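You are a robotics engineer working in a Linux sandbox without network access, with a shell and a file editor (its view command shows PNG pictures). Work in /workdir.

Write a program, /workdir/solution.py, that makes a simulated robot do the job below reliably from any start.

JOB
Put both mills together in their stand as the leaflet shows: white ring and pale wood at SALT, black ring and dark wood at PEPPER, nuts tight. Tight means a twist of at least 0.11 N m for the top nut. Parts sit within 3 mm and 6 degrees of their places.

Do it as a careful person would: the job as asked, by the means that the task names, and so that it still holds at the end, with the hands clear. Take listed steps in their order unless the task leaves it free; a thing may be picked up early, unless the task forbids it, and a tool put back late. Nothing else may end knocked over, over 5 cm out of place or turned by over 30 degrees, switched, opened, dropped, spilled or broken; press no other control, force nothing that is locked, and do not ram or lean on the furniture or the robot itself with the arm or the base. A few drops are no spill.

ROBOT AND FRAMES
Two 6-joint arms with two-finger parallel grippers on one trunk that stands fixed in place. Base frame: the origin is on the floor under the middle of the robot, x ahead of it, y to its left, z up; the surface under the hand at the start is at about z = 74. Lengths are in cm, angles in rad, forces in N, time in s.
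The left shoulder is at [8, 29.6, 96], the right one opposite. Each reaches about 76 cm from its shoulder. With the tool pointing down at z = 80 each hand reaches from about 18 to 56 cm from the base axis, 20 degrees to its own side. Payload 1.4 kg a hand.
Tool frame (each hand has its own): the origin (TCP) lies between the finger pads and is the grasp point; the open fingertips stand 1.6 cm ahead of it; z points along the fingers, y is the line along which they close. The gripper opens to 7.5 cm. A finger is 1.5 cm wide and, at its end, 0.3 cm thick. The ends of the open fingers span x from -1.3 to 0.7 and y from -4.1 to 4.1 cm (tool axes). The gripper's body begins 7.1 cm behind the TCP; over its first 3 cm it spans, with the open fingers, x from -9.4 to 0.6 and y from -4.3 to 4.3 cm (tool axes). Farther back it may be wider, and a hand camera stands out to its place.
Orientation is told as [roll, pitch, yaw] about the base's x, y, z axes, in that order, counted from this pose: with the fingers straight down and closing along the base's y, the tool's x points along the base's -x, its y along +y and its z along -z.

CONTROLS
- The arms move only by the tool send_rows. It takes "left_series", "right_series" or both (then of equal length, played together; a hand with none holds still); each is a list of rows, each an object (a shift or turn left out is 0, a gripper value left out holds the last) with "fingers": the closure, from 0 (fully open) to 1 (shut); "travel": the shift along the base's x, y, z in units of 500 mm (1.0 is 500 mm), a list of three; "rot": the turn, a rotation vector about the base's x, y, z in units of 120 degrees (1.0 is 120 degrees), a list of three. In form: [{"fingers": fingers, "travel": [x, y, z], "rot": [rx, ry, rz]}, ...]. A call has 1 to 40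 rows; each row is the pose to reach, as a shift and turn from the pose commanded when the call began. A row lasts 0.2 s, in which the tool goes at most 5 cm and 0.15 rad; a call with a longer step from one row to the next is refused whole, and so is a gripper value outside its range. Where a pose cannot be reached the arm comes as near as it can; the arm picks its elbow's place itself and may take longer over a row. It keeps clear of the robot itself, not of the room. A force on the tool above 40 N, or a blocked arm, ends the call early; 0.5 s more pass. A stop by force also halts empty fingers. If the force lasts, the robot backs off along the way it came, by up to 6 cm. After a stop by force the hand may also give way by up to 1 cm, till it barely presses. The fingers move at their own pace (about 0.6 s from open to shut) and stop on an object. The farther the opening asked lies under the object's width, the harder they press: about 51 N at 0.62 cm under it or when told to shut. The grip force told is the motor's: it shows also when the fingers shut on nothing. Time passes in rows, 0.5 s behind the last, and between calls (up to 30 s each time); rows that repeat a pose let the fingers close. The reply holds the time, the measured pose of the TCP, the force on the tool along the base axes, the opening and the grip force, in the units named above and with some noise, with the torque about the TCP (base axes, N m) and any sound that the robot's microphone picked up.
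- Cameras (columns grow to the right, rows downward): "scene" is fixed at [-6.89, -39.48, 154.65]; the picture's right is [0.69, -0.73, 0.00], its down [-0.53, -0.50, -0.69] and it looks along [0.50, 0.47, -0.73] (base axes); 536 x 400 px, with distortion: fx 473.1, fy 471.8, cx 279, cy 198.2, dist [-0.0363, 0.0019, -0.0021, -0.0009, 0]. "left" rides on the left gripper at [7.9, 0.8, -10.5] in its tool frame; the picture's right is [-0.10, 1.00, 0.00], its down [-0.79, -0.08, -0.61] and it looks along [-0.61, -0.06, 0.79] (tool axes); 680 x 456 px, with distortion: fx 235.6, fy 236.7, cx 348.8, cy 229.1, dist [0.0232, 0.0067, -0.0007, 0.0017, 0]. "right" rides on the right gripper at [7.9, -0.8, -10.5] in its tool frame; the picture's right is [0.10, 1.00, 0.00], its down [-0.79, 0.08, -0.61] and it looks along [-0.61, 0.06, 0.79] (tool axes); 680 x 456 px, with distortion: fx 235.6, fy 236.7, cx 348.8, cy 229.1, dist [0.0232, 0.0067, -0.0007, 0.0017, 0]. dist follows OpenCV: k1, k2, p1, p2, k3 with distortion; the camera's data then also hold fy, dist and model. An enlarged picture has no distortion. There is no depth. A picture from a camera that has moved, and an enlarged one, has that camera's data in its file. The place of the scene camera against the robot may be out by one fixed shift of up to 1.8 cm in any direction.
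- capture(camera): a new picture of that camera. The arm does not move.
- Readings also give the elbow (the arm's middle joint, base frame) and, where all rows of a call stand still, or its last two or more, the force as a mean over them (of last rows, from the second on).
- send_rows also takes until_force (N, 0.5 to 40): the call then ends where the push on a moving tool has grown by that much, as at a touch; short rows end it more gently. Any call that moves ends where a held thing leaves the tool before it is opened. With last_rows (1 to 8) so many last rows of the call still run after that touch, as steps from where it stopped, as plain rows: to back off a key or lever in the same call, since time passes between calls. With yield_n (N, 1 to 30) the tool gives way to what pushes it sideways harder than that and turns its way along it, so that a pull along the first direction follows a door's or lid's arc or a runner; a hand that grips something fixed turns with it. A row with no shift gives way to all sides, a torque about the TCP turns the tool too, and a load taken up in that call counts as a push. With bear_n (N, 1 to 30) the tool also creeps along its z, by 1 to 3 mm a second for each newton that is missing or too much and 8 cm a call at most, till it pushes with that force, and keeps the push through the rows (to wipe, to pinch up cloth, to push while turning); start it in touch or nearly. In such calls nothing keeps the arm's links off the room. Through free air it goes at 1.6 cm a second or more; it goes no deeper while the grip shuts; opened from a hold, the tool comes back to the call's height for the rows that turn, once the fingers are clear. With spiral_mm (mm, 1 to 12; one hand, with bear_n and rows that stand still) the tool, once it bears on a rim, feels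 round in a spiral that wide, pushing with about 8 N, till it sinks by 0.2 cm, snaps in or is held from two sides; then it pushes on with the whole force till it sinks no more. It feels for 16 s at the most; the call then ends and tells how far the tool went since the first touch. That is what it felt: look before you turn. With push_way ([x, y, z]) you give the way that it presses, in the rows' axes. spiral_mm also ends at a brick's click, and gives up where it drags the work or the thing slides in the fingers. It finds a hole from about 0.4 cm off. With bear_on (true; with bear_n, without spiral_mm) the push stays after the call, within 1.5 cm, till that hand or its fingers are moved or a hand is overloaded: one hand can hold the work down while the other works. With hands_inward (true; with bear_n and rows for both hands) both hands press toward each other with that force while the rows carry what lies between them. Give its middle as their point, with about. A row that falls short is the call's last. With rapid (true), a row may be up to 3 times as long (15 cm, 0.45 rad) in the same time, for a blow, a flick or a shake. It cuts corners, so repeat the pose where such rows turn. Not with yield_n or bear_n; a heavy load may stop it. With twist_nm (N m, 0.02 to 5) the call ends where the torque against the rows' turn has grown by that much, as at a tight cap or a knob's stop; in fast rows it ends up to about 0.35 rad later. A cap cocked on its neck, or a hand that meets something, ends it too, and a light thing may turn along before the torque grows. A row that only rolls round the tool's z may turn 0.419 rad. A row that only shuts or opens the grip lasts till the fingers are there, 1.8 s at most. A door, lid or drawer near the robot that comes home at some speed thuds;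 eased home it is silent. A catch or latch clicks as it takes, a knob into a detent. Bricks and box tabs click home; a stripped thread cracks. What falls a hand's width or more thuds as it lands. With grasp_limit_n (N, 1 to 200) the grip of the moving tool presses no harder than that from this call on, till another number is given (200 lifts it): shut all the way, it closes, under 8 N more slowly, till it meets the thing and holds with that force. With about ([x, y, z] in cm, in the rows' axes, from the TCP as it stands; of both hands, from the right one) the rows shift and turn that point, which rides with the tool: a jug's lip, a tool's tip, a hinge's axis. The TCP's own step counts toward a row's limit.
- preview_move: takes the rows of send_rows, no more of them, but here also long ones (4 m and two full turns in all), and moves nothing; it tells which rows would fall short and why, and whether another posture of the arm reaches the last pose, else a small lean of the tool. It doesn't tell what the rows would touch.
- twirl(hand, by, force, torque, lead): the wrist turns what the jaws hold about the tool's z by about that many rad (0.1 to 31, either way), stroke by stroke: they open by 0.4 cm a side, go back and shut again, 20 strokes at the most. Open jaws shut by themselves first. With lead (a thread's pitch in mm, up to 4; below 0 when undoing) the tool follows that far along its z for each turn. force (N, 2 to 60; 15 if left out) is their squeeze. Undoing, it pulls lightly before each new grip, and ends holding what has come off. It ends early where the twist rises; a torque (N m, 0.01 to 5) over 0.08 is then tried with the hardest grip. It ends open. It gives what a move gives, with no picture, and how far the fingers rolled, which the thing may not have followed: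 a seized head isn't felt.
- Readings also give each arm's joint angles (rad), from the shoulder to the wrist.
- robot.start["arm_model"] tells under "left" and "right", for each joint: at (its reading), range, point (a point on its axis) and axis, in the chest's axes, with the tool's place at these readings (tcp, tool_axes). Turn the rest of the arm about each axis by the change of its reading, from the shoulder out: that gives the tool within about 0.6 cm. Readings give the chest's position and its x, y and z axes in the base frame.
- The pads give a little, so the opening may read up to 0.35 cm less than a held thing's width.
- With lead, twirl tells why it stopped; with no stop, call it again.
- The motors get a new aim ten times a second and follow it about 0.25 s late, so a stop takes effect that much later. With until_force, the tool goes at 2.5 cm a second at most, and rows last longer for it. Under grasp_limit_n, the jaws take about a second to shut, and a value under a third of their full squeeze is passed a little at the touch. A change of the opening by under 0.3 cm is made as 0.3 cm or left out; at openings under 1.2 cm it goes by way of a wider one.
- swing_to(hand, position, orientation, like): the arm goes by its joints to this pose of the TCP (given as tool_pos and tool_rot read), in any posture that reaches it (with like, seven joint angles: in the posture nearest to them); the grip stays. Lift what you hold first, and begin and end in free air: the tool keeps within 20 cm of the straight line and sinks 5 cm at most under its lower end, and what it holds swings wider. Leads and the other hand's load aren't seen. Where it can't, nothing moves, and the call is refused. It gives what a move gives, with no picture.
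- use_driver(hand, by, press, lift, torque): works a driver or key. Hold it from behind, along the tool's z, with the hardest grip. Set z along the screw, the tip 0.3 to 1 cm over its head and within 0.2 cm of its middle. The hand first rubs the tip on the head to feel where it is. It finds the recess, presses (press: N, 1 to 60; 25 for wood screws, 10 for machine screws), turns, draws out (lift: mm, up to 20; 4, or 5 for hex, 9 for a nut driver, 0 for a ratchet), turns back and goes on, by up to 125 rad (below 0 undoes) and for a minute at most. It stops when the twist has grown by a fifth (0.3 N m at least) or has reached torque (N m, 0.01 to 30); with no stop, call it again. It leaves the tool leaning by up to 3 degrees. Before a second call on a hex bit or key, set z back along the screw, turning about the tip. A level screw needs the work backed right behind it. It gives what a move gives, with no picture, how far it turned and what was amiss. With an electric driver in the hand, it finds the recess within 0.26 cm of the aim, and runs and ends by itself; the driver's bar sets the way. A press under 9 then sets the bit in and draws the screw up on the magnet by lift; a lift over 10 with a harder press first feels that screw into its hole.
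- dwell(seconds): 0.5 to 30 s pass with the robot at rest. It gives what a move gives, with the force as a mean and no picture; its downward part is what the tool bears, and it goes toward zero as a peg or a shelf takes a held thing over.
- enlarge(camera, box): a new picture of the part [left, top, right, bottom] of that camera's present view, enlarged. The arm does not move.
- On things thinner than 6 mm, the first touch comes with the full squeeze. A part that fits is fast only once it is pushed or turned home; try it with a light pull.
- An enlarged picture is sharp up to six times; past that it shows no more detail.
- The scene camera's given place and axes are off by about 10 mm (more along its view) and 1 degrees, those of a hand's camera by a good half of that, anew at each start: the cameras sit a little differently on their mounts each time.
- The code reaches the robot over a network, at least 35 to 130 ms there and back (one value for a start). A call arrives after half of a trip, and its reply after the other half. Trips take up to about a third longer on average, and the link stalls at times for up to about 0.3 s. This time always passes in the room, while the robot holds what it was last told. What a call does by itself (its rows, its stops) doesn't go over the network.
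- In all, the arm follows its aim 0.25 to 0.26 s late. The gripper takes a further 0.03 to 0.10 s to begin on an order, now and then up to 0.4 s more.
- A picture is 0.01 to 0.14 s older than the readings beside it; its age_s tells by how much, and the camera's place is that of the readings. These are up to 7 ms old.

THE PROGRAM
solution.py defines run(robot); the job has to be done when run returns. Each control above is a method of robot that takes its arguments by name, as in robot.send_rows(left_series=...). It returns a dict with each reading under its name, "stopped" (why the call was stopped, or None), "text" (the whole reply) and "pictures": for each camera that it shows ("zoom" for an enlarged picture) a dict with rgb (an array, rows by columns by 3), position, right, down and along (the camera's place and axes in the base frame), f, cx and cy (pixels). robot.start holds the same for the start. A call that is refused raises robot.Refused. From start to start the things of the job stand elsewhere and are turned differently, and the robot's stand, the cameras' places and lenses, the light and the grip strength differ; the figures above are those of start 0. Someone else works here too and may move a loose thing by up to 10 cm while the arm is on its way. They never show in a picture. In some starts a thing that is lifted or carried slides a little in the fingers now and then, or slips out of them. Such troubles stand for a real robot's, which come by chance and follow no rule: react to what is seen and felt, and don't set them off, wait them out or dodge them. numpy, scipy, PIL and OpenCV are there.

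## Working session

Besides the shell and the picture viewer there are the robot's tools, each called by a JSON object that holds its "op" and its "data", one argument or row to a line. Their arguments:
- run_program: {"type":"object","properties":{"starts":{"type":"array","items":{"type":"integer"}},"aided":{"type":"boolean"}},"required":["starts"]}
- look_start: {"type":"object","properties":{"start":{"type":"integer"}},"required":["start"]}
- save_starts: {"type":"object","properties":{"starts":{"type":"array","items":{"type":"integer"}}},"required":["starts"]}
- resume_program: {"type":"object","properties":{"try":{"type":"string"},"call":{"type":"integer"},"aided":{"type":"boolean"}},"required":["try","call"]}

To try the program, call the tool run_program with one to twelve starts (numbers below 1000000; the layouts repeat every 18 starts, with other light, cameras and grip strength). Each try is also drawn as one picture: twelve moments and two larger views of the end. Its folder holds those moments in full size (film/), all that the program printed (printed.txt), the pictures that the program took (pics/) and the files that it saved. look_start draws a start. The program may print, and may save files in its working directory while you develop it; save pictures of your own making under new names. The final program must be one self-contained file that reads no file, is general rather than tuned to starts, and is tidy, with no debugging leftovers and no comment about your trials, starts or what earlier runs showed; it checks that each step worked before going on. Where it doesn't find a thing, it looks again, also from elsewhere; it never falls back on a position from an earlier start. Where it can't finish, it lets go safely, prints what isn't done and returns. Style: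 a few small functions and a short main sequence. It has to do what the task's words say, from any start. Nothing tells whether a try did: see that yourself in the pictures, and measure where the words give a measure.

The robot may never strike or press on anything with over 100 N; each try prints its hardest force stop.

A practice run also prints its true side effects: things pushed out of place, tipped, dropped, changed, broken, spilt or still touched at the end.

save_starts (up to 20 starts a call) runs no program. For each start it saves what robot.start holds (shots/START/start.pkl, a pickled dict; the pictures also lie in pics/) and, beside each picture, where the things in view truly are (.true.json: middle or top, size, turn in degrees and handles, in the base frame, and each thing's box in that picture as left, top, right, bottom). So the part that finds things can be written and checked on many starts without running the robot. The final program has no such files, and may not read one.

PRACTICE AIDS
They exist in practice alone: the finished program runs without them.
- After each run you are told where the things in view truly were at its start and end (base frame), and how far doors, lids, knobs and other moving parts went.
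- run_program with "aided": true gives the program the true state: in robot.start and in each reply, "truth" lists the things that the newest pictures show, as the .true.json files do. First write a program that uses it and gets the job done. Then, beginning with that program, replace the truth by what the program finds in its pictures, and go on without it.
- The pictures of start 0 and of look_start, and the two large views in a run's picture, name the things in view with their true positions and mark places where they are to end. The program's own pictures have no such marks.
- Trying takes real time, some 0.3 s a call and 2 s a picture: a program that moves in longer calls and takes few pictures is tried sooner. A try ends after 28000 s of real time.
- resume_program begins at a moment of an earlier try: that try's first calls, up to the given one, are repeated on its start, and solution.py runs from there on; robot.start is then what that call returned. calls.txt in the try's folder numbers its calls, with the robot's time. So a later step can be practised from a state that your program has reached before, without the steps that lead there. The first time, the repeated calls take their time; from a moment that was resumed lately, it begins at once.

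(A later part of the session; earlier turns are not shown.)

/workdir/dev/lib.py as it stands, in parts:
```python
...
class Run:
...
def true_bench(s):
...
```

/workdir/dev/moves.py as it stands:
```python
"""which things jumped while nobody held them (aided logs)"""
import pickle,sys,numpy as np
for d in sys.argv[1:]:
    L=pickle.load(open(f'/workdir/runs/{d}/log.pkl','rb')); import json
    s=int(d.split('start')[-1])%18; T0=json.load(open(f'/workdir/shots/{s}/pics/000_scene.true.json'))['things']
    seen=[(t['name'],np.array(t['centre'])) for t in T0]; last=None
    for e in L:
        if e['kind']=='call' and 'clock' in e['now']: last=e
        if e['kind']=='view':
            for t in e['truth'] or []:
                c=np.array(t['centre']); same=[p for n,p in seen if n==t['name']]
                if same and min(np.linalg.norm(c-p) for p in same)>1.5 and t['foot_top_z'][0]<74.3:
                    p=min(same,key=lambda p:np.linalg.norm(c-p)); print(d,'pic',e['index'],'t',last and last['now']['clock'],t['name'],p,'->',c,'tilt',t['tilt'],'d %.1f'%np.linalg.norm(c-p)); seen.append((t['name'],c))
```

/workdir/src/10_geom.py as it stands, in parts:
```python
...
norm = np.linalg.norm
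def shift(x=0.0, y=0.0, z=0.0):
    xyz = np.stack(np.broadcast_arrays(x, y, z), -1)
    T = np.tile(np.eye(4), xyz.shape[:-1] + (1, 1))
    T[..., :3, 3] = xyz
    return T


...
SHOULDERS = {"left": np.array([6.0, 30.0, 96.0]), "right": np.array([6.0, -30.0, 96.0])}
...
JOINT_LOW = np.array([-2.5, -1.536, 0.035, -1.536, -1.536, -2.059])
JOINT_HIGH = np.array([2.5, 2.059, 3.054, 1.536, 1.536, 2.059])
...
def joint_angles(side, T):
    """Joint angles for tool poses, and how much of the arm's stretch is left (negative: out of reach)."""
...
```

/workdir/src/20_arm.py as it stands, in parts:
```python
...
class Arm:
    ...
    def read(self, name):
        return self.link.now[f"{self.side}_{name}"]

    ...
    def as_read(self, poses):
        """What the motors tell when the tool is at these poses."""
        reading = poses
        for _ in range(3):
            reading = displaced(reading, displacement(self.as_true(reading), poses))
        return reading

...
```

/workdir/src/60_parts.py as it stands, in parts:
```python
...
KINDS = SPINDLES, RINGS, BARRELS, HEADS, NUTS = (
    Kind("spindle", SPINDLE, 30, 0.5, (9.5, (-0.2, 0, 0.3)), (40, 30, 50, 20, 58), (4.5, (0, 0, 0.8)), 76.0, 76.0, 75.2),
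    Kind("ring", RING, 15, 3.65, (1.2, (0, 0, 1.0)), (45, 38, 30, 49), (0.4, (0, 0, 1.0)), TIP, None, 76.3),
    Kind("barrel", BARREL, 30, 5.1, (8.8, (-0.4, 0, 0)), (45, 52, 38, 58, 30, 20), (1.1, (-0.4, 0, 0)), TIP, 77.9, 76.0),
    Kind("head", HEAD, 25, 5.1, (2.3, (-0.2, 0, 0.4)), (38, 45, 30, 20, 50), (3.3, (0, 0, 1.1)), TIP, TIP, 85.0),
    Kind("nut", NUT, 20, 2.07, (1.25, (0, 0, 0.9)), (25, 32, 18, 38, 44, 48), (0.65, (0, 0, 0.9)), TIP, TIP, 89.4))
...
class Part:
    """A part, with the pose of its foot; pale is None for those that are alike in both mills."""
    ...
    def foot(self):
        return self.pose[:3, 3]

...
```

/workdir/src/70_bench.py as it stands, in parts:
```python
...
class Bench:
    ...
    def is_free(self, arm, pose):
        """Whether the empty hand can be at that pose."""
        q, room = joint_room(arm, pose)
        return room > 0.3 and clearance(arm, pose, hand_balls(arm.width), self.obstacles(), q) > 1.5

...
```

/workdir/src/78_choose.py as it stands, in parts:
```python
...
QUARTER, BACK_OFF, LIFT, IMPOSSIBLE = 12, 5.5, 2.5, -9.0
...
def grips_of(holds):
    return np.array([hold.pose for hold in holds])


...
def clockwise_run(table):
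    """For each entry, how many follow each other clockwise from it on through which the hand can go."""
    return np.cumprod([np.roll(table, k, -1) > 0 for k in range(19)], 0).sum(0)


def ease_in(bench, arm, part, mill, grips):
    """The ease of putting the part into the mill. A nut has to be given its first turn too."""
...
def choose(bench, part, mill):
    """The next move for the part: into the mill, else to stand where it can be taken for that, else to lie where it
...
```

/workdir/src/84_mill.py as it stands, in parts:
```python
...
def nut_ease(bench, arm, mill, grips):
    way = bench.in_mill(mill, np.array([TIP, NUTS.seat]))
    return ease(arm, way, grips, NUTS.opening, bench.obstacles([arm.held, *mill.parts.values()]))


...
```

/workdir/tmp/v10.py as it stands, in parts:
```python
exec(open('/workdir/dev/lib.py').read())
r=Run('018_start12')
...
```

```bash
cd /workdir && sed -n '/CAL/,$p' runs/019_start11/log.txt | cut -c20-260
```

```text
CAL stand [55.72 13.21 76.  ] -100.5 salt [-5.8  0.6  0. ] truth ([56.4, 13.1, 75.0], -101.0)
e0.90 a q [0.47 0.77 0.   0.87 1.2  2.29 1.37] pos [55.08 13.7  97.17] fit 0.99 0.17 true-read [-0.21 -0.05  0.04] [ 0.1  -0.29 -0.05] F [-6.2, 4.4, -2.0] age 0.106
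      b q [0.47 0.77 0.   0.87 1.2  2.29 1.37] pos [55.08 13.7  97.17] fit 0.99 0.17 true-read [-0.11 -0.11  0.09] [ 0.12 -0.33 -0.01] F [-6.2, 4.4, -2.0] age 0.132
      c q [0.47 0.77 0.   0.87 1.2  2.29 1.37] pos [55.11 13.62 97.23] fit 0.99 0.17 true-read [-0.16 -0.04  0.03] [ 0.12 -0.24 -0.01] F [-2.5, 2.5, -1.5] age 0.116
e0.70 a q [0.47 0.86 0.   0.7  1.29 2.29 1.37] pos [55.84 13.18 97.51] fit 0.99 0.16 true-read [-0.27  0.1  -0.1 ] [ 0.13 -0.18  0.01] F [-6.5, 4.3, -2.7] age 0.112
      b q [0.47 0.86 0.   0.7  1.29 2.29 1.37] pos [55.84 13.18 97.51] fit 0.98 0.16 true-read [-0.23  0.08  0.01] [ 0.12 -0.3   0.02] F [-6.5, 4.3, -2.7] age 0.105
      c q [0.47 0.86 0.   0.7  1.29 2.29 1.37] pos [55.87 13.17 97.61] fit 0.99 0.16 true-read [-0.25  0.08  0.  ] [ 0.07 -0.31  0.03] F [-5.1, 2.6, -2.4] age 0.112
e0.60 a q [0.47 0.89 0.   0.62 1.32 2.29 1.37] pos [56.41 12.9  97.91] fit 0.99 0.15 true-read [-0.34  0.16 -0.02] [ 0.1  -0.26  0.07] F [-6.2, 5.0, -2.2] age 0.128
      b q [0.47 0.89 0.   0.62 1.32 2.29 1.37] pos [56.41 12.9  97.91] fit 0.99 0.15 true-read [-0.4   0.08  0.02] [ 0.2  -0.46 -0.03] F [-6.2, 5.0, -2.2] age 0.131
      c q [0.47 0.9  0.   0.61 1.33 2.29 1.37] pos [56.43 12.92 97.95] fit 0.99 0.15 true-read [-0.38  0.06  0.  ] [ 0.15 -0.38  0.  ] F [-2.8, 2.5, -1.1] age 0.135
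e0.52 a q [0.47 0.93 0.   0.56 1.36 2.29 1.37] pos [56.62 12.71 97.88] fit 0.99 0.26 true-read [-1.    0.52 -1.72] [ 1.54  2.96 -0.03] F [-5.5, 3.7, -2.1] age 0.132
      b q [0.47 0.93 0.   0.56 1.36 2.29 1.37] pos [56.62 12.71 97.88] fit 0.99 0.26 true-read [-1.1   0.55 -1.83] [ 1.72  3.26 -0.07] F [-5.5, 3.7, -2.1] age 0.125
      c q [0.47 0.93 0.   0.56 1.36 2.29 1.37] pos [56.51 12.8  97.76] fit 0.98 0.16 true-read [-0.45  0.09 -0.1 ] [ 0.14 -0.24 -0.06] F [-4.9, 3.7, -2.3] age 0.109
e0.44 a q [0.47 0.96 0.   0.48 1.38 2.29 1.37] pos [57.12 12.7  98.52] fit 0.99 0.26 true-read [-1.22  0.62 -2.39] [ 1.86  3.72 -0.01] F [-1.8, 2.0, -1.9] age 0.126
      b q [0.47 0.96 0.   0.48 1.38 2.29 1.37] pos [57.12 12.7  98.52] fit 0.99 0.26 true-read [-1.39  0.68 -2.4 ] [ 2.11  4.12 -0.  ] F [-1.8, 2.0, -1.9] age 0.119
      c q [0.47 0.96 0.   0.47 1.36 2.29 1.37] pos [57.62 12.39 98.6 ] fit 0.98 0.14 true-read [-0.63  0.18 -0.16] [ 0.07 -0.33  0.06] F [-6.2, 3.6, -2.4] age 0.126
e0.36 a q [0.47 1.02 0.   0.35 1.38 2.29 1.37] pos [58.68 11.7  99.32] fit 0.99 0.20 true-read [-1.46  0.77 -2.76] [ 1.94  3.69 -0.13] F [-3.7, 3.2, -1.2] age 0.119
      b q [0.47 1.02 0.   0.35 1.38 2.29 1.37] pos [58.68 11.7  99.32] fit 0.99 0.21 true-read [-1.41  0.74 -2.85] [ 1.85  3.51 -0.18] F [-3.7, 3.2, -1.2] age 0.113
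      c q [0.47 1.02 0.   0.44 1.32 2.29 1.37] pos [58.96 11.63 97.25] fit 0.99 0.17 true-read [-0.77  0.17 -0.43] [ 0.08 -0.8  -0.04] F [-20.7, 14.0, -12.3] age 0.12
e0.52 a q [0.47 0.9  0.   0.54 1.39 2.29 1.36] pos [56.15 12.97 99.53] fit 0.99 0.14 true-read [-0.81  0.16 -0.44] [ 0.1   0.31 -0.29] F [-6.1, 3.1, -2.2] age 0.106
      b q [0.47 0.9  0.   0.54 1.39 2.29 1.36] pos [56.15 12.97 99.53] fit 0.99 0.13 true-read [-0.8   0.4  -0.42] [ 0.07  0.48 -0.28] F [-6.1, 3.1, -2.2] age 0.11
      c q [0.47 0.9  0.   0.53 1.39 2.29 1.36] pos [56.12 13.   99.67] fit 0.99 0.11 true-read [-0.35  0.09 -0.11] [ 0.06 -0.17  0.1 ] F [-5.5, 3.6, -2.2] age 0.127
```

```bash
cd /workdir && cat > dev/t_reach.py <<'E'
exec(open('/workdir/dev/lib.py').read())
_jr=joint_room
def setm(m):
    def jr(arm,poses):
        q,stretch=joint_angles(arm.side,arm.as_read(poses))
        return q,np.minimum(stretch-m,15*(np.minimum(q-JOINT_LOW,JOINT_HIGH-q).min(-1)-0.04))
    globals()['joint_room']=jr
for s in map(int,sys.argv[1:]):
    b=true_bench(s); out=[]
    for a in b.arms: a.errors=np.zeros_like(a.errors)
    for m in (0.3,1.2,2.0):
        setm(m); row=[]
        for p in b.parts:
            allp=b.parts; b.parts=[q for q in allp if KINDS.index(q.kind)>=KINDS.index(p.kind)]
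            d=min(norm(p.foot[:2]-sh[:2]) for sh in SHOULDERS.values())
            if d>58:
                mv=choose(b,p,b.mills[0]); row.append(f"{p.kind.name[:2]}{d:.0f}:"+(f"{mv.score:.1f}{'' if mv.place is None else 's'}" if mv else 'NO'))
            b.parts=allp
        allp=b.parts; b.parts=[]
        for mill in b.mills:
            row.append('|')
            for k in KINDS:
                p=Part(k,None,shift(0,0,0)); t=np.array([ease_in(b,a,p,mill,grips_of(k.mill_holds)) for a in b.arms]); row.append('%.1f'%(t[...,::QUARTER] if k is SPINDLES else t).max())
            row.append('run%d'%clockwise_run(np.array([nut_ease(b,a,mill,grips_of(NUTS.mill_holds)) for a in b.arms])-3).max())
        b.parts=allp
        print(s,m,*row)
E
(python3 dev/t_reach.py 0 1 2 3 4 5 6 7 8 > tmp/r1.txt &  python3 dev/t_reach.py 9 10 11 12 13 14 15 16 17 > tmp/r2.txt; wait); cat tmp/r1.txt tmp/r2.txt | grep -v tilted
```

```text
0 0.3 sp60:5.6 ba66:5.5 | 4.7 4.7 4.7 4.7 4.7 run19 | 4.7 4.7 4.7 4.7 4.7 run19
0 1.2 sp60:5.6 ba66:5.5 | 4.7 4.7 4.7 4.7 4.7 run18 | 4.7 4.7 4.7 4.7 4.7 run19
0 2.0 sp60:5.5 ba66:5.3 | 4.7 4.7 4.7 4.7 4.7 run18 | 4.7 4.7 4.7 4.7 4.7 run19
1 0.3 sp66:5.4 sp65:5.4 ba61:5.6 ba65:5.5 nu59:5.5 | 4.6 4.7 4.7 4.7 4.7 run19 | 4.7 4.7 4.7 4.7 4.7 run17
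1 1.2 sp66:5.4 sp65:5.4 ba61:5.6 ba65:5.5 nu59:5.5 | 4.6 4.7 4.7 4.7 4.7 run19 | 4.7 4.7 4.7 4.7 4.7 run16
1 2.0 sp66:5.2 sp65:5.4 ba61:5.6 ba65:5.5 nu59:5.3 | 4.6 4.7 4.7 4.7 4.7 run19 | 4.7 4.7 4.7 4.7 4.7 run16
2 0.3 sp63:5.6 ba59:5.6 nu66:5.1 | 4.7 4.7 4.7 4.7 4.7 run19 | 4.7 4.7 4.7 4.7 4.7 run19
2 1.2 sp63:5.4 ba59:5.6 nu66:5.1 | 4.7 4.7 4.7 4.7 4.7 run19 | 4.7 4.7 4.7 4.7 4.7 run19
2 2.0 sp63:5.4 ba59:5.6 nu66:4.9 | 4.7 4.7 4.7 4.7 4.7 run19 | 4.7 4.7 4.7 4.7 4.7 run19
3 0.3 ba65:5.6 nu58:5.5s | 4.7 4.7 4.7 4.7 4.7 run19 | 4.7 4.7 4.7 4.7 4.7 run16
3 1.2 ba65:5.5 nu58:5.5s | 4.7 4.7 4.7 4.7 4.7 run19 | 4.7 4.7 4.7 4.7 4.7 run16
3 2.0 ba65:5.5 nu58:5.5s | 4.7 4.7 4.7 4.7 4.7 run19 | 4.7 4.7 4.7 4.7 4.7 run15
4 0.3 ba61:5.6 he70:4.6s | 4.7 4.7 4.7 4.7 4.7 run18 | 4.7 4.7 4.7 4.7 4.6 run13
4 1.2 ba61:5.6 he70:4.6s | 4.7 4.7 4.7 4.7 4.7 run16 | 4.7 4.7 4.7 4.7 4.5 run13
4 2.0 ba61:5.6 he70:4.4s | 4.7 4.7 4.7 4.7 4.7 run16 | 4.7 4.7 4.7 4.7 4.5 run11
5 0.3 sp60:5.6 sp60:5.6 he62:5.6 | 4.7 4.7 4.7 4.7 4.7 run18 | 4.7 4.7 4.7 4.7 4.7 run19
5 1.2 sp60:5.6 sp60:5.6 he62:5.5 | 4.7 4.7 4.7 4.7 4.7 run18 | 4.7 4.7 4.7 4.7 4.7 run19
5 2.0 sp60:5.4 sp60:5.6 he62:5.3 | 4.7 4.7 4.7 4.7 4.7 run18 | 4.7 4.7 4.7 4.7 4.7 run19
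6 0.3 sp64:5.4 ba58:5.6 | 4.7 4.7 4.7 4.7 4.7 run19 | 4.7 4.7 4.7 4.7 4.7 run16
6 1.2 sp64:5.4 ba58:5.6 | 4.7 4.7 4.7 4.7 4.7 run19 | 4.7 4.7 4.7 4.7 4.7 run14
6 2.0 sp64:5.4 ba58:5.6 | 4.7 4.7 4.7 4.7 4.7 run19 | 4.7 4.7 4.7 4.7 4.6 run14
7 0.3 ba63:5.6 ba67:5.2 nu62:5.3 | 4.7 4.7 4.7 4.7 4.7 run18 | 4.7 4.7 4.7 4.7 4.7 run16
7 1.2 ba63:5.6 ba67:4.9 nu62:5.3 | 4.7 4.7 4.7 4.7 4.7 run18 | 4.7 4.7 4.7 4.7 4.7 run15
7 2.0 ba63:5.6 ba67:5.3s nu62:5.2 | 4.7 4.7 4.7 4.7 4.7 run17 | 4.7 4.7 4.7 4.7 4.6 run14
8 0.3 sp58:5.6 nu65:5.2 | 4.7 4.7 4.7 4.7 4.7 run19 | 4.7 4.7 4.7 4.7 4.6 run13
8 1.2 sp58:5.6 nu65:5.1 | 4.7 4.7 4.7 4.7 4.7 run19 | 4.7 4.7 4.7 4.7 4.5 run12
8 2.0 sp58:5.6 nu65:5.1 | 4.7 4.7 4.7 4.7 4.7 run19 | 4.7 4.7 4.7 4.7 4.3 run11
9 0.3 ba61:5.6 he66:5.0 nu70:NO | 4.7 4.7 4.7 4.7 4.7 run19 | 4.7 4.7 4.7 4.7 4.7 run19
9 1.2 ba61:5.6 he66:4.7 nu70:NO | 4.7 4.7 4.7 4.7 4.7 run19 | 4.7 4.7 4.7 4.7 4.7 run19
9 2.0 ba61:5.6 he66:5.1s nu70:NO | 4.7 4.7 4.7 4.7 4.7 run19 | 4.7 4.7 4.7 4.7 4.7 run19
10 0.3 sp58:5.6 ba58:5.6 nu65:5.1 | 4.7 4.7 4.7 4.7 4.7 run19 | 4.7 4.7 4.7 4.7 4.7 run19
10 1.2 sp58:5.6 ba58:5.6 nu65:5.1 | 4.7 4.7 4.7 4.7 4.7 run19 | 4.7 4.7 4.7 4.7 4.7 run19
10 2.0 sp58:5.6 ba58:5.6 nu65:4.9 | 4.7 4.7 4.7 4.7 4.7 run19 | 4.7 4.7 4.7 4.7 4.7 run19
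11 0.3 sp66:5.4 sp66:5.4s nu74:NO | 4.7 4.7 4.7 4.7 4.7 run18 | 4.7 4.7 4.7 4.7 4.7 run17
11 1.2 sp66:5.4 sp66:5.4s nu74:NO | 4.7 4.7 4.7 4.7 4.7 run17 | 4.7 4.7 4.7 4.7 4.7 run17
11 2.0 sp66:5.2 sp66:5.2s nu74:NO | 4.7 4.7 4.7 4.7 4.7 run17 | 4.7 4.7 4.7 4.7 4.7 run16
12 0.3 ba63:5.6 he65:5.5 | 4.6 4.7 4.7 4.7 4.7 run19 | 4.6 4.7 4.7 4.7 4.7 run19
12 1.2 ba63:5.6 he65:5.5 | 4.6 4.7 4.7 4.7 4.7 run19 | 4.6 4.7 4.7 4.7 4.7 run18
12 2.0 ba63:5.5 he65:5.2 | 4.6 4.7 4.7 4.7 4.7 run19 | 4.6 4.7 4.7 4.7 4.7 run18
13 0.3 ba62:5.6 nu73:NO | 4.6 4.7 4.7 4.7 4.7 run19 | 4.7 4.7 4.7 4.7 4.7 run19
13 1.2 ba62:5.6 nu73:NO | 4.6 4.7 4.7 4.7 4.7 run19 | 4.7 4.7 4.7 4.7 4.7 run19
13 2.0 ba62:5.6 nu73:NO | 4.6 4.7 4.7 4.7 4.7 run19 | 4.7 4.7 4.7 4.7 4.7 run19
14 0.3 nu71:NO | 4.7 4.7 4.7 4.7 4.7 run15 | 4.7 4.7 4.7 4.7 4.5 run13
14 1.2 nu71:NO | 4.7 4.7 4.7 4.7 4.6 run14 | 4.7 4.7 4.7 4.7 4.4 run11
14 2.0 nu71:NO | 4.7 4.7 4.7 4.7 4.6 run13 | 4.7 4.7 4.7 4.7 4.2 run11
15 0.3 ba62:5.6 ba66:5.5 he62:5.1 nu63:5.2 | 4.7 4.7 4.7 4.7 4.7 run15 | 4.7 4.7 4.7 4.7 4.7 run19
15 1.2 ba62:5.6 ba66:5.5 he62:4.9 nu63:5.2 | 4.7 4.7 4.7 4.7 4.7 run15 | 4.7 4.7 4.7 4.7 4.7 run19
15 2.0 ba62:5.5 ba66:5.5 he62:4.7 nu63:5.1 | 4.7 4.7 4.7 4.7 4.6 run15 | 4.7 4.7 4.7 4.7 4.7 run19
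16 0.3 ba58:5.6 | 4.7 4.7 4.7 4.7 4.7 run19 | 4.7 4.7 4.7 4.7 4.7 run14
16 1.2 ba58:5.6 | 4.7 4.7 4.7 4.7 4.7 run19 | 4.7 4.7 4.7 4.7 4.6 run12
16 2.0 ba58:5.6 | 4.7 4.7 4.7 4.7 4.7 run18 | 4.7 4.7 4.7 4.7 4.5 run12
17 0.3 he66:5.1 | 4.7 4.7 4.7 4.7 4.7 run19 | 4.7 4.7 4.7 4.7 4.7 run17
17 1.2 he66:4.9 | 4.7 4.7 4.7 4.7 4.7 run19 | 4.7 4.7 4.7 4.7 4.7 run17
17 2.0 he66:4.6 | 4.7 4.7 4.7 4.7 4.7 run19 | 4.7 4.7 4.7 4.7 4.7 run16
```

```bash
cd /workdir && python3 dev/moves.py $(ls runs | grep -E "^01[78]_start") | cut -c1-150; for s in 10 15; do echo == $s; n=$(grep -n "TROUBLE" runs/018_start$s/log.txt | head -1 | cut -d: -f1); sed -n "$((n-16)),$((n+1))p" runs/018_start$s/log.txt | cut -c1-220; grep TROUBLE runs/018_start$s/log.txt | cut -c1-200; done
```

```text
017_start0 pic 73 t 226.3 grinding ring [32.5 -3.5 74.8] -> [30.4 -8.3 74.8] tilt 0 d 5.2
017_start0 pic 178 t 888.7 top nut [ 52.1 -22.   74.9] -> [47.6  0.2 74.9] tilt 0 d 22.7
017_start14 pic 94 t 391.4 top nut [73.7 -7.2 74.9] -> [ 69.5 -11.1  74.9] tilt 0 d 5.7
017_start5 pic 84 t 316.6 mill barrel [49.9 39.6 78.9] -> [54.7 37.3 78.9] tilt 0 d 5.3
017_start9 pic 90 t 372.1 top nut [70.3  2.6 74.9] -> [64.6  1.2 74.9] tilt 0 d 5.9
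018_start10 pic 74 t 244.6 grinding ring [32.1 22.2 74.8] -> [32.5 15.3 74.8] tilt 0 d 6.9
018_start10 pic 75 t 256.2 grinding ring [32.5 15.3 74.8] -> [32.6 13.8 74.8] tilt 0 d 1.5
018_start11 pic 83 t 267.4 grinding ring [57.6 29.7 74.8] -> [51.8 35.2 74.8] tilt 0 d 8.0
018_start11 pic 84 t 278.0 grinding ring [51.8 35.2 74.8] -> [50.6 36.4 74.8] tilt 0 d 1.7
018_start11 pic 124 t 429.6 top nut [79.7 32.4 74.9] -> [73.8 33.9 74.9] tilt 0 d 6.1
018_start12 pic 85 t 294.3 mill spindle [38.8 18.8 81.6] -> [26.8 -6.1 81.6] tilt 0 d 27.6
018_start12 pic 116 t 381.7 mill spindle [ 47.1 -32.   81.6] -> [ 46.8 -29.9  81.6] tilt 0 d 2.1
018_start12 pic 171 t 580.5 mill spindle [26.8 -6.1 81.6] -> [ 36.9 -17.9  81.6] tilt 0 d 15.5
018_start15 pic 129 t 576.4 mill head [49.8 17.7 76.2] -> [32.5  5.7 76.2] tilt 0 d 21.1
018_start15 pic 166 t 684.1 top nut [67.7 41.3 74.9] -> [61.7 38.7 74.9] tilt 0 d 6.5
018_start16 pic 95 t 356.9 mill barrel [61.8 12.6 78.9] -> [68.  20.2 76.6] tilt 92 d 10.1
018_start17 pic 114 t 441.5 mill head [ 46.2 -20.6  76.2] -> [ 49.8 -24.3  76.4] tilt 22 d 5.2
018_start22 pic 87 t 302.1 grinding ring [49.2 32.6 74.8] -> [54.3 34.8 74.8] tilt 0 d 5.6
018_start22 pic 146 t 551.3 mill head [ 75.8 -31.8  76.2] -> [ 57.2 -18.1  76.2] tilt 0 d 23.1
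018_start3 pic 69 t 221.6 mill spindle [34.2 48.5 81.6] -> [32.1 48.2 81.6] tilt 0 d 2.1
018_start3 pic 93 t 340.7 mill barrel [70.5 31.6 78.9] -> [76.  31.7 78.9] tilt 0 d 5.5
018_start3 pic 192 t 961.7 top nut [ 62.2 -14.9  74.9] -> [57.  -5.7 74.9] tilt 0 d 10.6
018_start31 pic 96 t 377.4 top nut [ 78.1 -18.1  74.9] -> [ 70.3 -13.6  74.9] tilt 0 d 9.0
018_start31 pic 111 t 482.1 mill barrel [ 13.6 -56.7  76.5] -> [ 36.4 -41.7  76.6] tilt 92 d 27.3
018_start6 pic 170 t 895.6 top nut [ 52.8 -13.1  74.9] -> [ 40.  -13.1  74.9] tilt 170 d 12.8
018_start7 pic 70 t 243.3 mill spindle [ 29.5 -21.2  81.6] -> [ 32.3 -19.   81.6] tilt 0 d 3.6
018_start7 pic 144 t 547.3 mill head [ 50.6 -31.7  76.2] -> [ 52.  -12.1  76.2] tilt 0 d 19.6
== 10
[ 139 p 69  203.8]    square [(40, 0.85), (40, 0.85), (40, 0.85), (40, 0.85), (0, 0.25)]
[ 139 p 69  203.8]   square  spindle foot [33.35 13.5  76.33] ax [ 0.6 -0.1] | err [-0.05 -0.25 -0.07] z 76.3 tilt 0 yaw -140.0 myyaw -49.9 | w 0.5 F [ 0  0 -3]
[ 141 p 69  215.0]    watch True right [ 57.2  -10.35  92.02]
[ 142 p 70  215.0]     m [69] SPINDLE q[0.84] d[-0.   -0.01  0.04]
[ 142 p 70  215.0]     m [69] SPINDLE q[0.84] d[-0.03 -0.02  0.05]
[ 142 p 70  215.0]   grip    spindle foot [52.9  15.15 77.85] ax [ 0.7 -0.5] | err [ 0.11  0.05 -0.05] z 77.8 tilt 1 yaw -81.0 myyaw 8.8 | w 0.5 F [-3  2  0]
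[ 149 p 72  219.3]     m [70, 71] SPINDLE q[0.77 0.86] d[-0.04  0.    0.02] STAND q[0.96 0.95] d[0.01 0.08 0.03] cam[-0.07 -0.01  0.12]
[ 149 p 72  219.3]    gate [53.02 15.29 76.04] from socket [0.01 0.08]
[ 155 p 72  225.6]   in      spindle foot [52.9  15.32 75.35] ax [ 0.7 -0.4] | err [ 0.01  0.04 -0.06] z 75.3 tilt 1 yaw -81.0 myyaw 9.5 | w 0.5 F [-1  1  0]
[ 156 p 72  226.5]    lower 1 above 0.07 off [ 0.13 -0.05]
[ 161 p 74  230.1]     m [72, 73] SPINDLE q[0.83 0.72] d[ 0.06 -0.07  0.04] cam[-0.13  0.02  0.05]
[ 161 p 74  230.1]   sits True spindle foot [53.02 15.29 75.2 ] ax [0. 0.] | err [-0.06  0.05  0.  ] z 75.2 tilt 0 yaw -81.0 myyaw 9.3
[ 161 p 74  230.1]   put_in True
[ 161 p 74  230.1] PICK ring left [31.91 22.78 74.  ] angle 45.0 score 5.4 to None
[ 165 p 75  244.6]     m [74] RING q[0.18] d[0. 0. 0.]
[ 165 p 75  244.6]     m [74] RING q[0.15] d[0. 0. 0.]
[ 165 p 75  244.6] TROUBLE the ring is not where it was @ ['add_part', 'pick_up', 'locate']
[ 204 p 99  289.5]     m [79, 76, 81, 90] STAND q[0.99 0.99 0.88 0.98] d[ 0.02 -0.13  0.  ] cam[ 0.08 -0.11  0.08] cam[-0.03 -0.23  0.02] cam[ 0.02 -0.05  0.05]
[ 165 p 75  244.6] TROUBLE the ring is not where it was @ ['add_part', 'pick_up', 'locate']
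[ 703 p204 1141.6] TROUBLE the left arm was stopped (stopped in row 3 (left hand): the force on the tool passed its limit at 40 N (the readings are from after the stop); the commanded pose is now the 
== 15
[ 369 p125  507.8]   locate  head foot [49.62 17.99 73.9 ] ax [ 0.2 -0. ] | err [ 0.01  0.09 -0.1 ] z 74.0 tilt 0 yaw -55.0
[ 373 p126  512.7]     m [125] HEAD q[0.91] d[-0.   -0.02  0.02]
[ 373 p126  512.7]     m [125] HEAD q[0.92] d[-0.01 -0.01  0.02]
[ 373 p126  512.7]   grip    head foot [49.45 18.04 76.34] ax [ 0.6 -0.3] | err [ 0.05  0.03 -0.06] z 76.3 tilt 0 yaw -55.0 | w 5.13 F [ 0  0 -2]
[ 373 p126  512.7] PUT head pepper [44.38  3.66 76.  ]
[ 375 p126  521.8]    watch True right [34.32 -6.62 96.46]
[ 376 p127  521.8]     m [126] HEAD q[0.95] d[-0.  0.  0.]
[ 376 p127  521.8]     m [126] HEAD q[0.95] d[-0.  0.  0.]
[ 376 p127  521.8]   grip    head foot [44.27  3.96 92.03] ax [ 0.5 -0.4] | err [ 0.08  0.05 -0.07] z 92.1 tilt 1 yaw -69.0 | w 5.13 F [-1 -1  1]
[ 381 p129  524.5]     m [127, 128] HEAD q[0.94 0.93] d[-0.    0.   -0.01] SPINDLE q[0.86 0.89] d[-0.08 -0.09  0.06] BARREL q[0.92 0.97] d[ 0.09 -0.03  0.02] cam[-0.04 -0.19 -0.01]
[ 381 p129  524.5]    gate [44.36  3.67 90.46] from socket [-0.02  0.01]
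[ 388 p129  531.0]   in      head foot [44.34  3.67 89.7 ] ax [ 0.6 -0.6] | err [-0.05 -0.05 -0.1 ] z 89.7 tilt 1 yaw -69.0 | w 5.13 F [-4  2 -1]
[ 390 p129  533.7]    lower 2 above 4.28 off [ 1.3  -0.87]
[ 393 p129  537.4]    lower 2 above 4.25 off [ 1.21 -0.76]
[ 396 p129  541.1]    lower 2 above 4.25 off [ 1.17 -0.74]
[ 399 p129  544.9]    lower 2 above 4.24 off [ 0.91 -0.58]
[ 401 p129  546.5] TROUBLE the head would not go home @ ['add_part', 'put_in', 'push_home']
[ 406 p129  555.1]    lower 3 above 0.14 off [ 0.26 -0.22]
[ 401 p129  546.5] TROUBLE the head would not go home @ ['add_part', 'put_in', 'push_home']
[ 495 p167  684.1] TROUBLE the nut is not where it was @ ['add_part', 'pick_up', 'locate']
[ 547 p196  752.4] TROUBLE the head is not where it was @ ['add_part', 'pick_up', 'locate']
```

```bash
cd /workdir && python3 - <<'E'
exec(open('/workdir/dev/lib.py').read())
r=Run('018_start15'); now={}
for e in r.log:
    if e['kind']=='call':
        now.update(e['now'])
        if 381<=e['n']<=407: print(e['n'],e['control'][:4],now['clock'],now['left_tool_pos'],now['left_tool_rot'],now['left_joint angles'],now['left_ft_force'],now['left_ft_torque'], now['left_width'])
E
sed -n '/495 p167/,$p' runs/018_start15/log.txt | grep -vE "STAND|watch" | head -32 | cut -c1-250; echo; sed -n '/ 69[0-9] p20/,/ 706 p/p' runs/018_start10/log.txt | cut -c1-200 | tail -12
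```

```text
381 enla 524.5 [44.59, 3.78, 93.24] [-0.04, -0.635, -0.56] [0.586, 0.36, 0.0, 1.672, 0.473, 1.546, 0.021] [-2.1, 1.2, -0.9] [0.0, 0.0, -0.03] 5.13
382 send 525.9 [44.59, 3.78, 93.24] [-0.04, -0.635, -0.56] [0.586, 0.36, 0.0, 1.672, 0.473, 1.546, 0.021] [-1.6, 1.2, -0.8] [-0.02, 0.02, 0.0] 5.13
383 send 526.7 [44.59, 3.77, 93.24] [-0.04, -0.635, -0.56] [0.586, 0.361, 0.0, 1.672, 0.473, 1.546, 0.021] [-1.7, 1.8, -0.2] [0.01, 0.0, -0.05] 5.13
384 send 527.4 [44.59, 3.76, 93.19] [-0.04, -0.635, -0.56] [0.586, 0.361, 0.0, 1.672, 0.471, 1.546, 0.021] [-1.2, 1.4, -0.4] [-0.01, 0.06, 0.02] 5.13
385 send 528.2 [44.59, 3.76, 93.2] [-0.04, -0.635, -0.56] [0.586, 0.361, 0.0, 1.672, 0.471, 1.546, 0.021] [-1.8, 1.9, -0.9] [-0.02, 0.01, -0.03] 5.13
386 send 529.1 [44.59, 3.76, 93.2] [-0.04, -0.635, -0.56] [0.586, 0.361, 0.0, 1.672, 0.471, 1.546, 0.021] [-2.6, 1.6, -1.5] [-0.01, 0.02, -0.02] 5.13
387 send 529.8 [44.63, 3.68, 93.18] [-0.04, -0.635, -0.562] [0.586, 0.365, 0.0, 1.669, 0.471, 1.546, 0.021] [-2.8, 1.9, -0.4] [-0.06, -0.03, -0.02] 5.13
388 send 531.0 [44.62, 3.77, 91.84] [-0.039, -0.607, -0.562] [0.586, 0.394, 0.0, 1.669, 0.471, 1.546, 0.021] [-4.0, 2.3, -0.8] [-0.01, -0.03, 0.0] 5.13
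389 send 532.4 [45.55, 3.11, 91.38] [-0.044, -0.672, -0.555] [0.586, 0.398, 0.0, 1.712, 0.36, 1.546, 0.024] [1.4, -0.6, 3.1] [0.04, 0.05, 0.0] 5.13
390 send 533.7 [45.8, 2.98, 91.35] [-0.044, -0.686, -0.555] [0.586, 0.398, 0.0, 1.719, 0.339, 1.548, 0.024] [0.2, -0.5, 4.4] [0.04, 0.02, -0.03] 5.13
391 send 534.7 [44.62, 3.79, 91.7] [-0.04, -0.618, -0.557] [0.586, 0.389, 0.0, 1.688, 0.449, 1.548, 0.024] [0.9, -0.1, -2.1] [-0.05, 0.01, 0.06] 5.13
392 send 536.0 [45.43, 3.22, 91.38] [-0.043, -0.668, -0.555] [0.586, 0.394, 0.0, 1.716, 0.363, 1.546, 0.024] [0.7, -1.4, 4.2] [0.05, 0.02, 0.0] 5.13
393 send 537.4 [45.71, 3.07, 91.32] [-0.042, -0.684, -0.555] [0.586, 0.394, 0.0, 1.724, 0.339, 1.548, 0.024] [-1.4, 1.0, 2.5] [-0.01, 0.0, 0.0] 5.13
394 send 538.4 [44.72, 3.8, 91.67] [-0.04, -0.619, -0.555] [0.585, 0.389, 0.0, 1.688, 0.443, 1.548, 0.024] [-1.1, 1.3, -2.1] [-0.02, -0.06, 0.06] 5.13
395 send 539.7 [45.47, 3.26, 91.36] [-0.044, -0.669, -0.553] [0.585, 0.393, 0.0, 1.719, 0.36, 1.548, 0.024] [0.7, -0.5, 4.5] [0.03, 0.07, 0.0] 5.13
396 send 541.1 [45.64, 3.05, 91.32] [-0.042, -0.682, -0.557] [0.586, 0.394, 0.0, 1.726, 0.339, 1.548, 0.024] [-2.9, 3.0, 3.4] [-0.02, -0.02, 0.0] 5.13
397 send 542.2 [44.67, 3.79, 91.9] [-0.044, -0.625, -0.553] [0.585, 0.382, 0.0, 1.691, 0.442, 1.545, 0.024] [-0.5, 0.0, -1.5] [0.0, -0.08, 0.01] 5.13
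398 send 543.6 [45.15, 3.5, 91.34] [-0.044, -0.656, -0.553] [0.585, 0.387, 0.0, 1.721, 0.375, 1.546, 0.024] [-0.7, -0.1, 3.0] [0.02, 0.06, -0.01] 5.13
399 send 544.9 [45.43, 3.25, 91.32] [-0.042, -0.673, -0.555] [0.586, 0.389, 0.0, 1.726, 0.351, 1.548, 0.024] [-0.4, 1.2, 4.0] [0.0, 0.08, -0.02] 5.13
400 send 545.7 [44.49, 3.92, 91.69] [-0.044, -0.612, -0.553] [0.583, 0.386, 0.0, 1.691, 0.452, 1.545, 0.024] [2.7, -1.5, -1.3] [0.06, 0.03, 0.03] 5.13
401 send 546.5 [44.71, 3.83, 91.77] [-0.043, -0.621, -0.553] [0.583, 0.387, 0.0, 1.688, 0.445, 1.545, 0.024] [-1.7, 0.3, -0.1] [0.01, 0.0, 0.02] 5.13
402 send 547.8 [44.78, 3.7, 94.63] [-0.042, -0.627, -0.555] [0.585, 0.365, 0.0, 1.606, 0.543, 1.546, 0.024] [-0.3, 0.0, -2.4] [-0.03, -0.01, 0.01] 5.13
403 send 551.4 [32.15, 6.18, 78.73] [-0.052, -0.619, -0.829] [0.689, 0.314, 0.0, 2.429, -0.211, 1.438, -0.113] [-0.5, 1.7, 1.0] [-0.01, 0.04, -0.04] 5.13
404 send 552.8 [32.16, 6.19, 77.38] [-0.054, -0.62, -0.827] [0.689, 0.367, 0.0, 2.438, -0.271, 1.438, -0.113] [0.2, 0.1, 0.8] [0.04, 0.03, 0.0] 5.13
405 send 554.1 [32.28, 6.23, 76.02] [-0.054, -0.619, -0.826] [0.688, 0.421, 0.0, 2.443, -0.332, 1.438, -0.113] [-1.4, 0.6, 1.7] [0.0, 0.05, 0.05] 5.13
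406 send 555.1 [32.53, 6.06, 75.94] [-0.051, -0.634, -0.825] [0.686, 0.431, 0.0, 2.443, -0.354, 1.436, -0.113] [0.2, -0.2, 3.2] [0.09, 0.03, 0.06] 5.13
407 send 555.8 [32.54, 6.04, 75.97] [-0.053, -0.635, -0.824] [0.686, 0.429, 0.0, 2.443, -0.356, 1.436, -0.113] [0.7, -1.8, -1.6] [0.04, -0.03, 0.06] 5.13
[ 495 p167  684.1]     m [166] NUT q[0.21] d[0. 0. 0.]
[ 495 p167  684.1]     m [166] NUT q[0.27] d[0. 0. 0.]
[ 495 p167  684.1] TROUBLE the nut is not where it was @ ['add_part', 'pick_up', 'locate']
[ 537 p192  732.2]     m [191] HEAD q[0.86] d[ 0.2  -0.09 -0.04]
[ 537 p192  732.2]   sits False head foot [55.93  2.34 84.97] ax [ 4.9 -2.2] | err [ 0.1  -0.14 -0.04] z 85.0 tilt 0 yaw 37.0
[ 537 p192  732.2]   stuck True head foot [55.91  2.37 84.97] ax [ 5.5 -3.6] | err [ 0.11 -0.17 -0.04] z 85.0 tilt 0 yaw 37.0
[ 537 p192  732.2] STOCK salt 4 -> 3
[ 539 p193  736.7]     m [192] HEAD q[0.97] d[ 0.12 -0.04 -0.07]
[ 539 p193  736.7]   sits True head foot [44.38  3.66 85.  ] ax [0. 0.] | err [-0.13 -0.04  0.  ] z 85.0 tilt 0 yaw -98.0
[ 539 p193  736.7] STOCK pepper 4 -> 4
[ 539 p193  736.7] SURVEY [('sp', 55.9, 2.3), ('riP', 55.9, 2.3), ('baP', 55.9, 2.3), ('heP', 55.9, 2.4), ('sp', 44.4, 3.7), ('riD', 44.4, 3.7), ('baD', 44.4, 3.7), ('heD', 44.4, 3.7), ('nu', 51.8, -13.7), ('nu', 61.0, 39.0)] missing [] leaflet True
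[ 539 p193  736.7] PICK head right [55.91  2.37 84.97] angle 38.0 score 4.2 to None
[ 543 p194  749.4]     m [193] HEAD q[0.67] d[-0.05  0.18  0.01]
[ 545 p195  751.3]     m [194] HEAD q[0.64] d[-0.06 -0.01 -0.04]
[ 547 p196  752.4]     m [195] HEAD q[0.5] d[0. 0. 0.]
[ 547 p196  752.4]     m [195] HEAD q[0.51] d[0. 0. 0.]
[ 547 p196  752.4] TROUBLE the head is not where it was @ ['add_part', 'pick_up', 'locate']
[ 589 p221  804.0]     m [220] HEAD q[0.97] d[ 0.14  0.04 -0.03]
[ 589 p221  804.0]   sits True head foot [55.91  2.35 85.  ] ax [0. 0.] | err [-0.11 -0.05  0.  ] z 85.0 tilt 0 yaw 37.0
[ 589 p221  804.0] STOCK salt 4 -> 4
[ 591 p222  807.7]     m [221] HEAD q[0.99] d[ 0.07 -0.02 -0.03]
[ 591 p222  807.7]   sits True head foot [44.38  3.66 85.  ] ax [0. 0.] | err [-0.13 -0.04  0.  ] z 85.0 tilt 0 yaw -98.0
[ 591 p222  807.7] STOCK pepper 4 -> 4
[ 591 p222  807.7] SURVEY [('sp', 55.9, 2.3), ('riP', 55.9, 2.3), ('baP', 55.9, 2.3), ('heP', 55.9, 2.3), ('sp', 44.4, 3.7), ('riD', 44.4, 3.7), ('baD', 44.4, 3.7), ('heD', 44.4, 3.7), ('nu', 51.8, -13.6), ('nu', 60.9, 39.0)] missing [] leaflet True
[ 591 p222  807.7] PICK nut left [60.9  38.96 74.  ] angle 44.0 score 5.2 to None
[ 594 p223  814.8]     m [222] NUT q[0.83] d[ 0.18  0.02 -0.01]
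[ 596 p224  816.7]     m [223] NUT q[0.83] d[-0.02 -0.04 -0.03]
[ 598 p225  817.8]     m [224] NUT q[0.81] d[-0.01 -0.   -0.05]
[ 600 p226  819.0]     m [225] NUT q[0.85] d[ 0.   -0.08 -0.02]
[ 600 p226  819.0]   locate  nut foot [61.06 38.86 73.9 ] ax [-0.1 -0. ] | err [-0.05  0.16 -0.1 ] z 74.0 tilt 0 yaw 158.0
[ 605 p227  824.8]     m [226] NUT q[0.89] d[ 0.08 -0.07  0.02]
[ 605 p227  824.8]     m [226] NUT q[0.89] d[ 0.15 -0.06  0.01]

[ 773 p235 1246.7]    gap -0.11
[ 776 p235 1250.7] STOPPED send_rows stopped in row 3 (left hand): the torque grew by the amount asked; the commanded pose is now the measured one
[ 776 p235 1250.7]    stroke True 19 Tz 0.04 w 2.04 F [-3  2  1] left 128.0 [(89.4, -61.0, 0)]
[ 780 p235 1262.4]    watch True left [47.43 37.16 92.16]
[ 781 p236 1262.4]     m [235] NUT q[0.93] d[-0.08 -0.05 -0.23]
[ 781 p236 1262.4]   sits True nut foot [51.08 26.63 89.17] ax [-1.6 -1.6] | err [-0.13 -0.13 -0.23] z 89.4 tilt 0 yaw -110.0
[ 781 p236 1262.4] STOCK salt 5 -> 5
[ 782 p236 1270.0]    watch True left [43.18 21.2  92.4 ]
[ 783 p237 1270.0]     m [236] NUT q[0.77] d[ 0.03  0.18 -0.08]
[ 783 p237 1270.0]   sits True nut foot [53.04 15.34 89.32] ax [-0.5  3. ] | err [ 0.06  0.15 -0.08] z 89.4 tilt 0 yaw -61.0
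[ 783 p237 1270.0] STOCK pepper 5 -> 5
[ 785 p237 1276.1] END real 1892
```

```bash
cd /workdir && n=$(grep -n "40 N" runs/018_start10/log.txt | head -1 | cut -d: -f1); sed -n "$((n-9)),$((n+1))p" runs/018_start10/log.txt | cut -c1-200; python3 - <<'E'
exec(open('/workdir/dev/lib.py').read())
r=Run('018_start10'); now={}
for e in r.log:
    if e['kind']=='call':
        now.update(e['now'])
        if 690<=e['n']<=706: print(e['n'],e['control'][:4],e['opts'] if e['control']!='enlarge' else '',now['clock'],now['left_tool_pos'],now['left_tool_rot'],now['left_joint angles'],now['left_ft_force'],now['left_ft_torque'], now['left_width'])
E
grep -h "lower" runs/01[78]_start*/log.txt | awk '{for(i=1;i<=NF;i++) if($i=="above") print $(i+1)}' | sort -n | uniq -c | tail -12
```

```text
[ 683 p202 1102.5]     m [201] NUT q[0.79] d[-0.    0.01 -0.03] HEAD q[0.9] d[-0.01  0.01  0.01]
[ 683 p202 1102.5]    gap 0.12
[ 686 p202 1109.9]    stroke False 19 Tz 0.05 w 2.04 F [-8  1 -1] left 0.0 [(89.6, -156.0, 0)]
[ 690 p203 1116.9]     m [202] NUT q[0.83] d[-0.01  0.   -0.05] HEAD q[0.94] d[-0.01  0.   -0.01]
[ 690 p203 1116.9]    gap 0.08
[ 693 p203 1124.0]    stroke False 19 Tz 0.08 w 2.1 F [-6  0  0] left -0.0 [(89.6, 69.0, 0)]
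[ 697 p204 1131.0]     m [203] NUT q[0.86] d[ 0.01 -0.   -0.01] HEAD q[0.91] d[ 0.01 -0.    0.03]
[ 697 p204 1131.0]    gap 0.04
[ 700 p204 1138.1]    stroke False 19 Tz 0.04 w 2.1 F [-7  1  0] left -0.0 [(89.5, -66.0, 0)]
[ 703 p204 1141.6] STOPPED send_rows stopped in row 3 (left hand): the force on the tool passed its limit at 40 N (the readings are from after the stop); the commanded pose is now the measured one
[ 703 p204 1141.6] TROUBLE the left arm was stopped (stopped in row 3 (left hand): the force on the tool passed its limit at 40 N (the readings are from after the stop); the commanded pose is now the 
690 enla  1116.9 [53.21, 14.19, 91.44] [-0.07, -0.527, 0.895] [0.405, 0.773, 0.0, 1.026, 1.115, 2.054, 1.225] [-6.2, 2.6, -0.7] [-0.08, 0.02, -0.04] 3.64
691 send {} 1117.9 [53.13, 14.07, 91.4] [-0.066, -0.525, 0.888] [0.408, 0.771, 0.0, 1.03, 1.114, 2.054, 1.223] [0.8, -0.6, -1.6] [0.0, -0.01, 0.02] 3.64
692 send {'grasp_limit_n': 30} 1119.8 [53.14, 14.08, 91.35] [-0.068, -0.525, 0.89] [0.408, 0.77, 0.0, 1.035, 1.108, 2.054, 1.223] [-0.4, 0.8, -0.1] [-0.01, -0.07, 0.03] 2.1
693 send {'twist_nm': 0.2} 1124.0 [53.03, 14.95, 91.49] [-0.026, -0.59, -1.482] [0.197, 0.833, 0.0, 0.927, 1.223, 1.0, -1.244] [-5.7, 0.4, -0.2] [-0.07, -0.08, 0.08] 2.1
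694 send {} 1124.8 [53.06, 14.95, 91.54] [-0.026, -0.59, -1.482] [0.197, 0.834, 0.0, 0.922, 1.227, 1.0, -1.244] [-1.7, 0.4, -0.1] [0.0, -0.03, 0.0] 2.1
695 send {} 1126.0 [53.06, 14.95, 91.54] [-0.026, -0.59, -1.482] [0.197, 0.834, 0.0, 0.922, 1.227, 1.0, -1.244] [0.6, -0.6, 0.2] [-0.04, 0.02, 0.03] 3.58
696 send {} 1131.0 [53.19, 14.24, 91.43] [-0.07, -0.524, 0.902] [0.403, 0.775, 0.0, 1.023, 1.121, 2.053, 1.23] [0.4, -0.3, 0.1] [-0.02, 0.05, -0.02] 3.58
697 enla  1131.0 [53.19, 14.24, 91.43] [-0.07, -0.524, 0.902] [0.403, 0.775, 0.0, 1.023, 1.121, 2.053, 1.23] [0.4, -0.3, 0.1] [-0.02, 0.05, -0.02] 3.58
698 send {} 1132.1 [53.15, 14.06, 91.49] [-0.068, -0.522, 0.895] [0.407, 0.775, 0.0, 1.019, 1.124, 2.051, 1.23] [-2.0, 0.6, -1.4] [-0.01, -0.07, 0.0] 3.58
699 send {'grasp_limit_n': 30} 1133.9 [53.12, 14.04, 91.49] [-0.066, -0.522, 0.896] [0.407, 0.775, 0.0, 1.019, 1.124, 2.051, 1.229] [-0.7, 0.9, 0.6] [-0.03, 0.01, -0.02] 2.1
700 send {'twist_nm': 0.2} 1138.1 [53.01, 14.94, 91.64] [-0.024, -0.585, -1.483] [0.201, 0.833, 0.0, 0.92, 1.23, 1.005, -1.244] [-6.7, 1.1, -0.5] [0.05, -0.01, 0.04] 2.1
701 send {} 1138.9 [53.03, 14.94, 91.68] [-0.026, -0.585, -1.482] [0.201, 0.836, 0.0, 0.911, 1.237, 1.005, -1.243] [-0.8, 0.1, 0.5] [-0.04, -0.01, 0.01] 2.1
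702 send {} 1140.5 [53.02, 14.91, 91.68] [-0.026, -0.585, -1.482] [0.201, 0.836, 0.0, 0.911, 1.236, 1.005, -1.243] [0.1, -0.4, 0.4] [0.01, -0.02, -0.03] 3.58
703 send {} 1141.6 [53.07, 14.89, 91.35] [-0.036, -0.586, -1.415] [0.201, 0.813, 0.0, 0.969, 1.173, 1.011, -1.171] [0.4, 0.4, 0.0] [0.0, 0.02, -0.02] 3.58
704 send {} 1143.0 [52.74, 17.88, 95.67] [-0.038, -0.576, -1.414] [0.143, 0.817, 0.0, 0.785, 1.391, 1.011, -1.239] [-4.4, 0.2, -1.3] [0.02, -0.04, 0.0] 3.58
705 send {} 1149.5 [27.95, 50.95, 101.06] [-0.033, -0.224, 0.845] [-0.782, 0.086, 0.0, 1.6, 1.23, 1.552, 0.061] [1.4, 2.0, 1.7] [-0.03, 0.01, -0.04] 3.58
706 send {} 1153.5 [28.81, 9.77, 99.09] [-0.054, -0.098, -0.639] [0.691, 0.199, 0.0, 1.552, 1.29, 1.522, 0.052] [0.3, -0.3, 0.4] [0.01, 0.01, 0.0] 3.58
      1 0.37
      1 0.40
      1 0.48
      1 0.57
      1 1.01
      1 1.88
      1 4.16
      1 4.18
      1 4.20
      1 4.24
      2 4.25
      1 4.28
```

```bash
cd /workdir && grep -E " p (6[4-9]|7[01]) " runs/018_start3/log.txt | cut -c1-200 | head -24; grep -E " p (6[6-9]|7[01]) " runs/018_start7/log.txt | cut -c1-200 | head -24
```

```text
[ 131 p 64  199.2]     m [63] SPINDLE q[0.9] d[0.02 0.15 0.  ]
[ 133 p 65  201.2]     m [64] SPINDLE q[0.87] d[-0.04  0.01  0.01]
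[ 135 p 66  202.3]     m [65] SPINDLE q[0.86] d[-0.02 -0.02 -0.02]
[ 137 p 67  203.7]     m [66] SPINDLE q[0.86] d[-0.03  0.02  0.  ]
[ 137 p 67  203.7]   locate  spindle foot [34.55 48.68 74.01] ax [ 0.1 -0.1] | err [-0.04  0.19  0.01] z 74.0 tilt 0 yaw 54.0 myyaw 1.5
[ 141 p 68  208.5]     m [67] SPINDLE q[0.88] d[ 0.11 -0.08  0.04]
[ 141 p 68  208.5]     m [67] SPINDLE q[0.88] d[ 0.05 -0.18  0.1 ]
[ 141 p 68  208.5]   grip    spindle foot [34.45 48.61 76.5 ] ax [ 0.2 -0.5] | err [-0.01  0.27  0.1 ] z 76.4 tilt 0 yaw 54.0 myyaw 2.0 | w 0.5 F [-1  0 -2]
[ 141 p 68  208.5] PUT spindle pepper [61.5  16.74 76.  ]
[ 142 p 69  208.5]    square [(-36, 0.91), (-36, 0.89), (-33, 0.28), (-1, 0.26), (5, 0.2)]
[ 142 p 69  208.5]   square  spindle foot [34.45 48.61 76.5 ] ax [ 0.2 -0.5] | err [-0.01  0.27  0.1 ] z 76.4 tilt 0 yaw 54.0 myyaw -35.9 | w 0.5 F [-1  0 -2]
[ 142 p 69  208.5]   put_in False
[ 146 p 69  214.9]    lower 3 above 0.31 off [0.61 0.52]
[ 149 p 69  218.5]   set down
[ 149 p 69  218.5] PICK spindle left [32. 48. 74.] angle 40.0 score 5.5 to None
[ 152 p 70  221.6]     m [69] SPINDLE q[0.91] d[0.53 0.48 0.01]
[ 154 p 71  223.6]     m [70] SPINDLE q[0.9] d[-0.07  0.    0.01]
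[ 137 p 66  210.1]     m [65] SPINDLE q[0.87] d[ 0.01  0.05 -0.01]
[ 139 p 67  211.3]     m [66] SPINDLE q[0.86] d[-0.01 -0.04  0.01]
[ 141 p 68  212.6]     m [67] SPINDLE q[0.86] d[ 0.01  0.01 -0.  ]
[ 141 p 68  212.6]   locate  spindle foot [ 29.75 -21.18  74.  ] ax [0.  0.1] | err [ 0.13 -0.18  0.  ] z 74.0 tilt 0 yaw -24.0 myyaw 2.4
[ 146 p 69  218.6]     m [68] SPINDLE q[0.59] d[ 0.03  0.52 -0.74]
[ 146 p 69  218.6]     m [68] SPINDLE q[0.67] d[ 0.03  0.63 -0.92]
[ 146 p 69  218.6]   grip    spindle foot [ 29.63 -19.43  75.71] ax [ 0.3 -7.8] | err [0.04 0.13 0.84] z 74.7 tilt 1 yaw -32.0 myyaw 2.5 | w 0.53 F [-1  1 -1]
[ 146 p 69  218.6] PUT spindle pepper [55.22  0.89 76.  ]
[ 147 p 70  218.6] TROUBLE the spindle's foot was not made out @ ['add_part', 'put_in', 'find_square']
[ 152 p 70  226.9]    lower 3 above 1.01 off [ 0.56 -1.18]
[ 155 p 70  230.4]   set down
```

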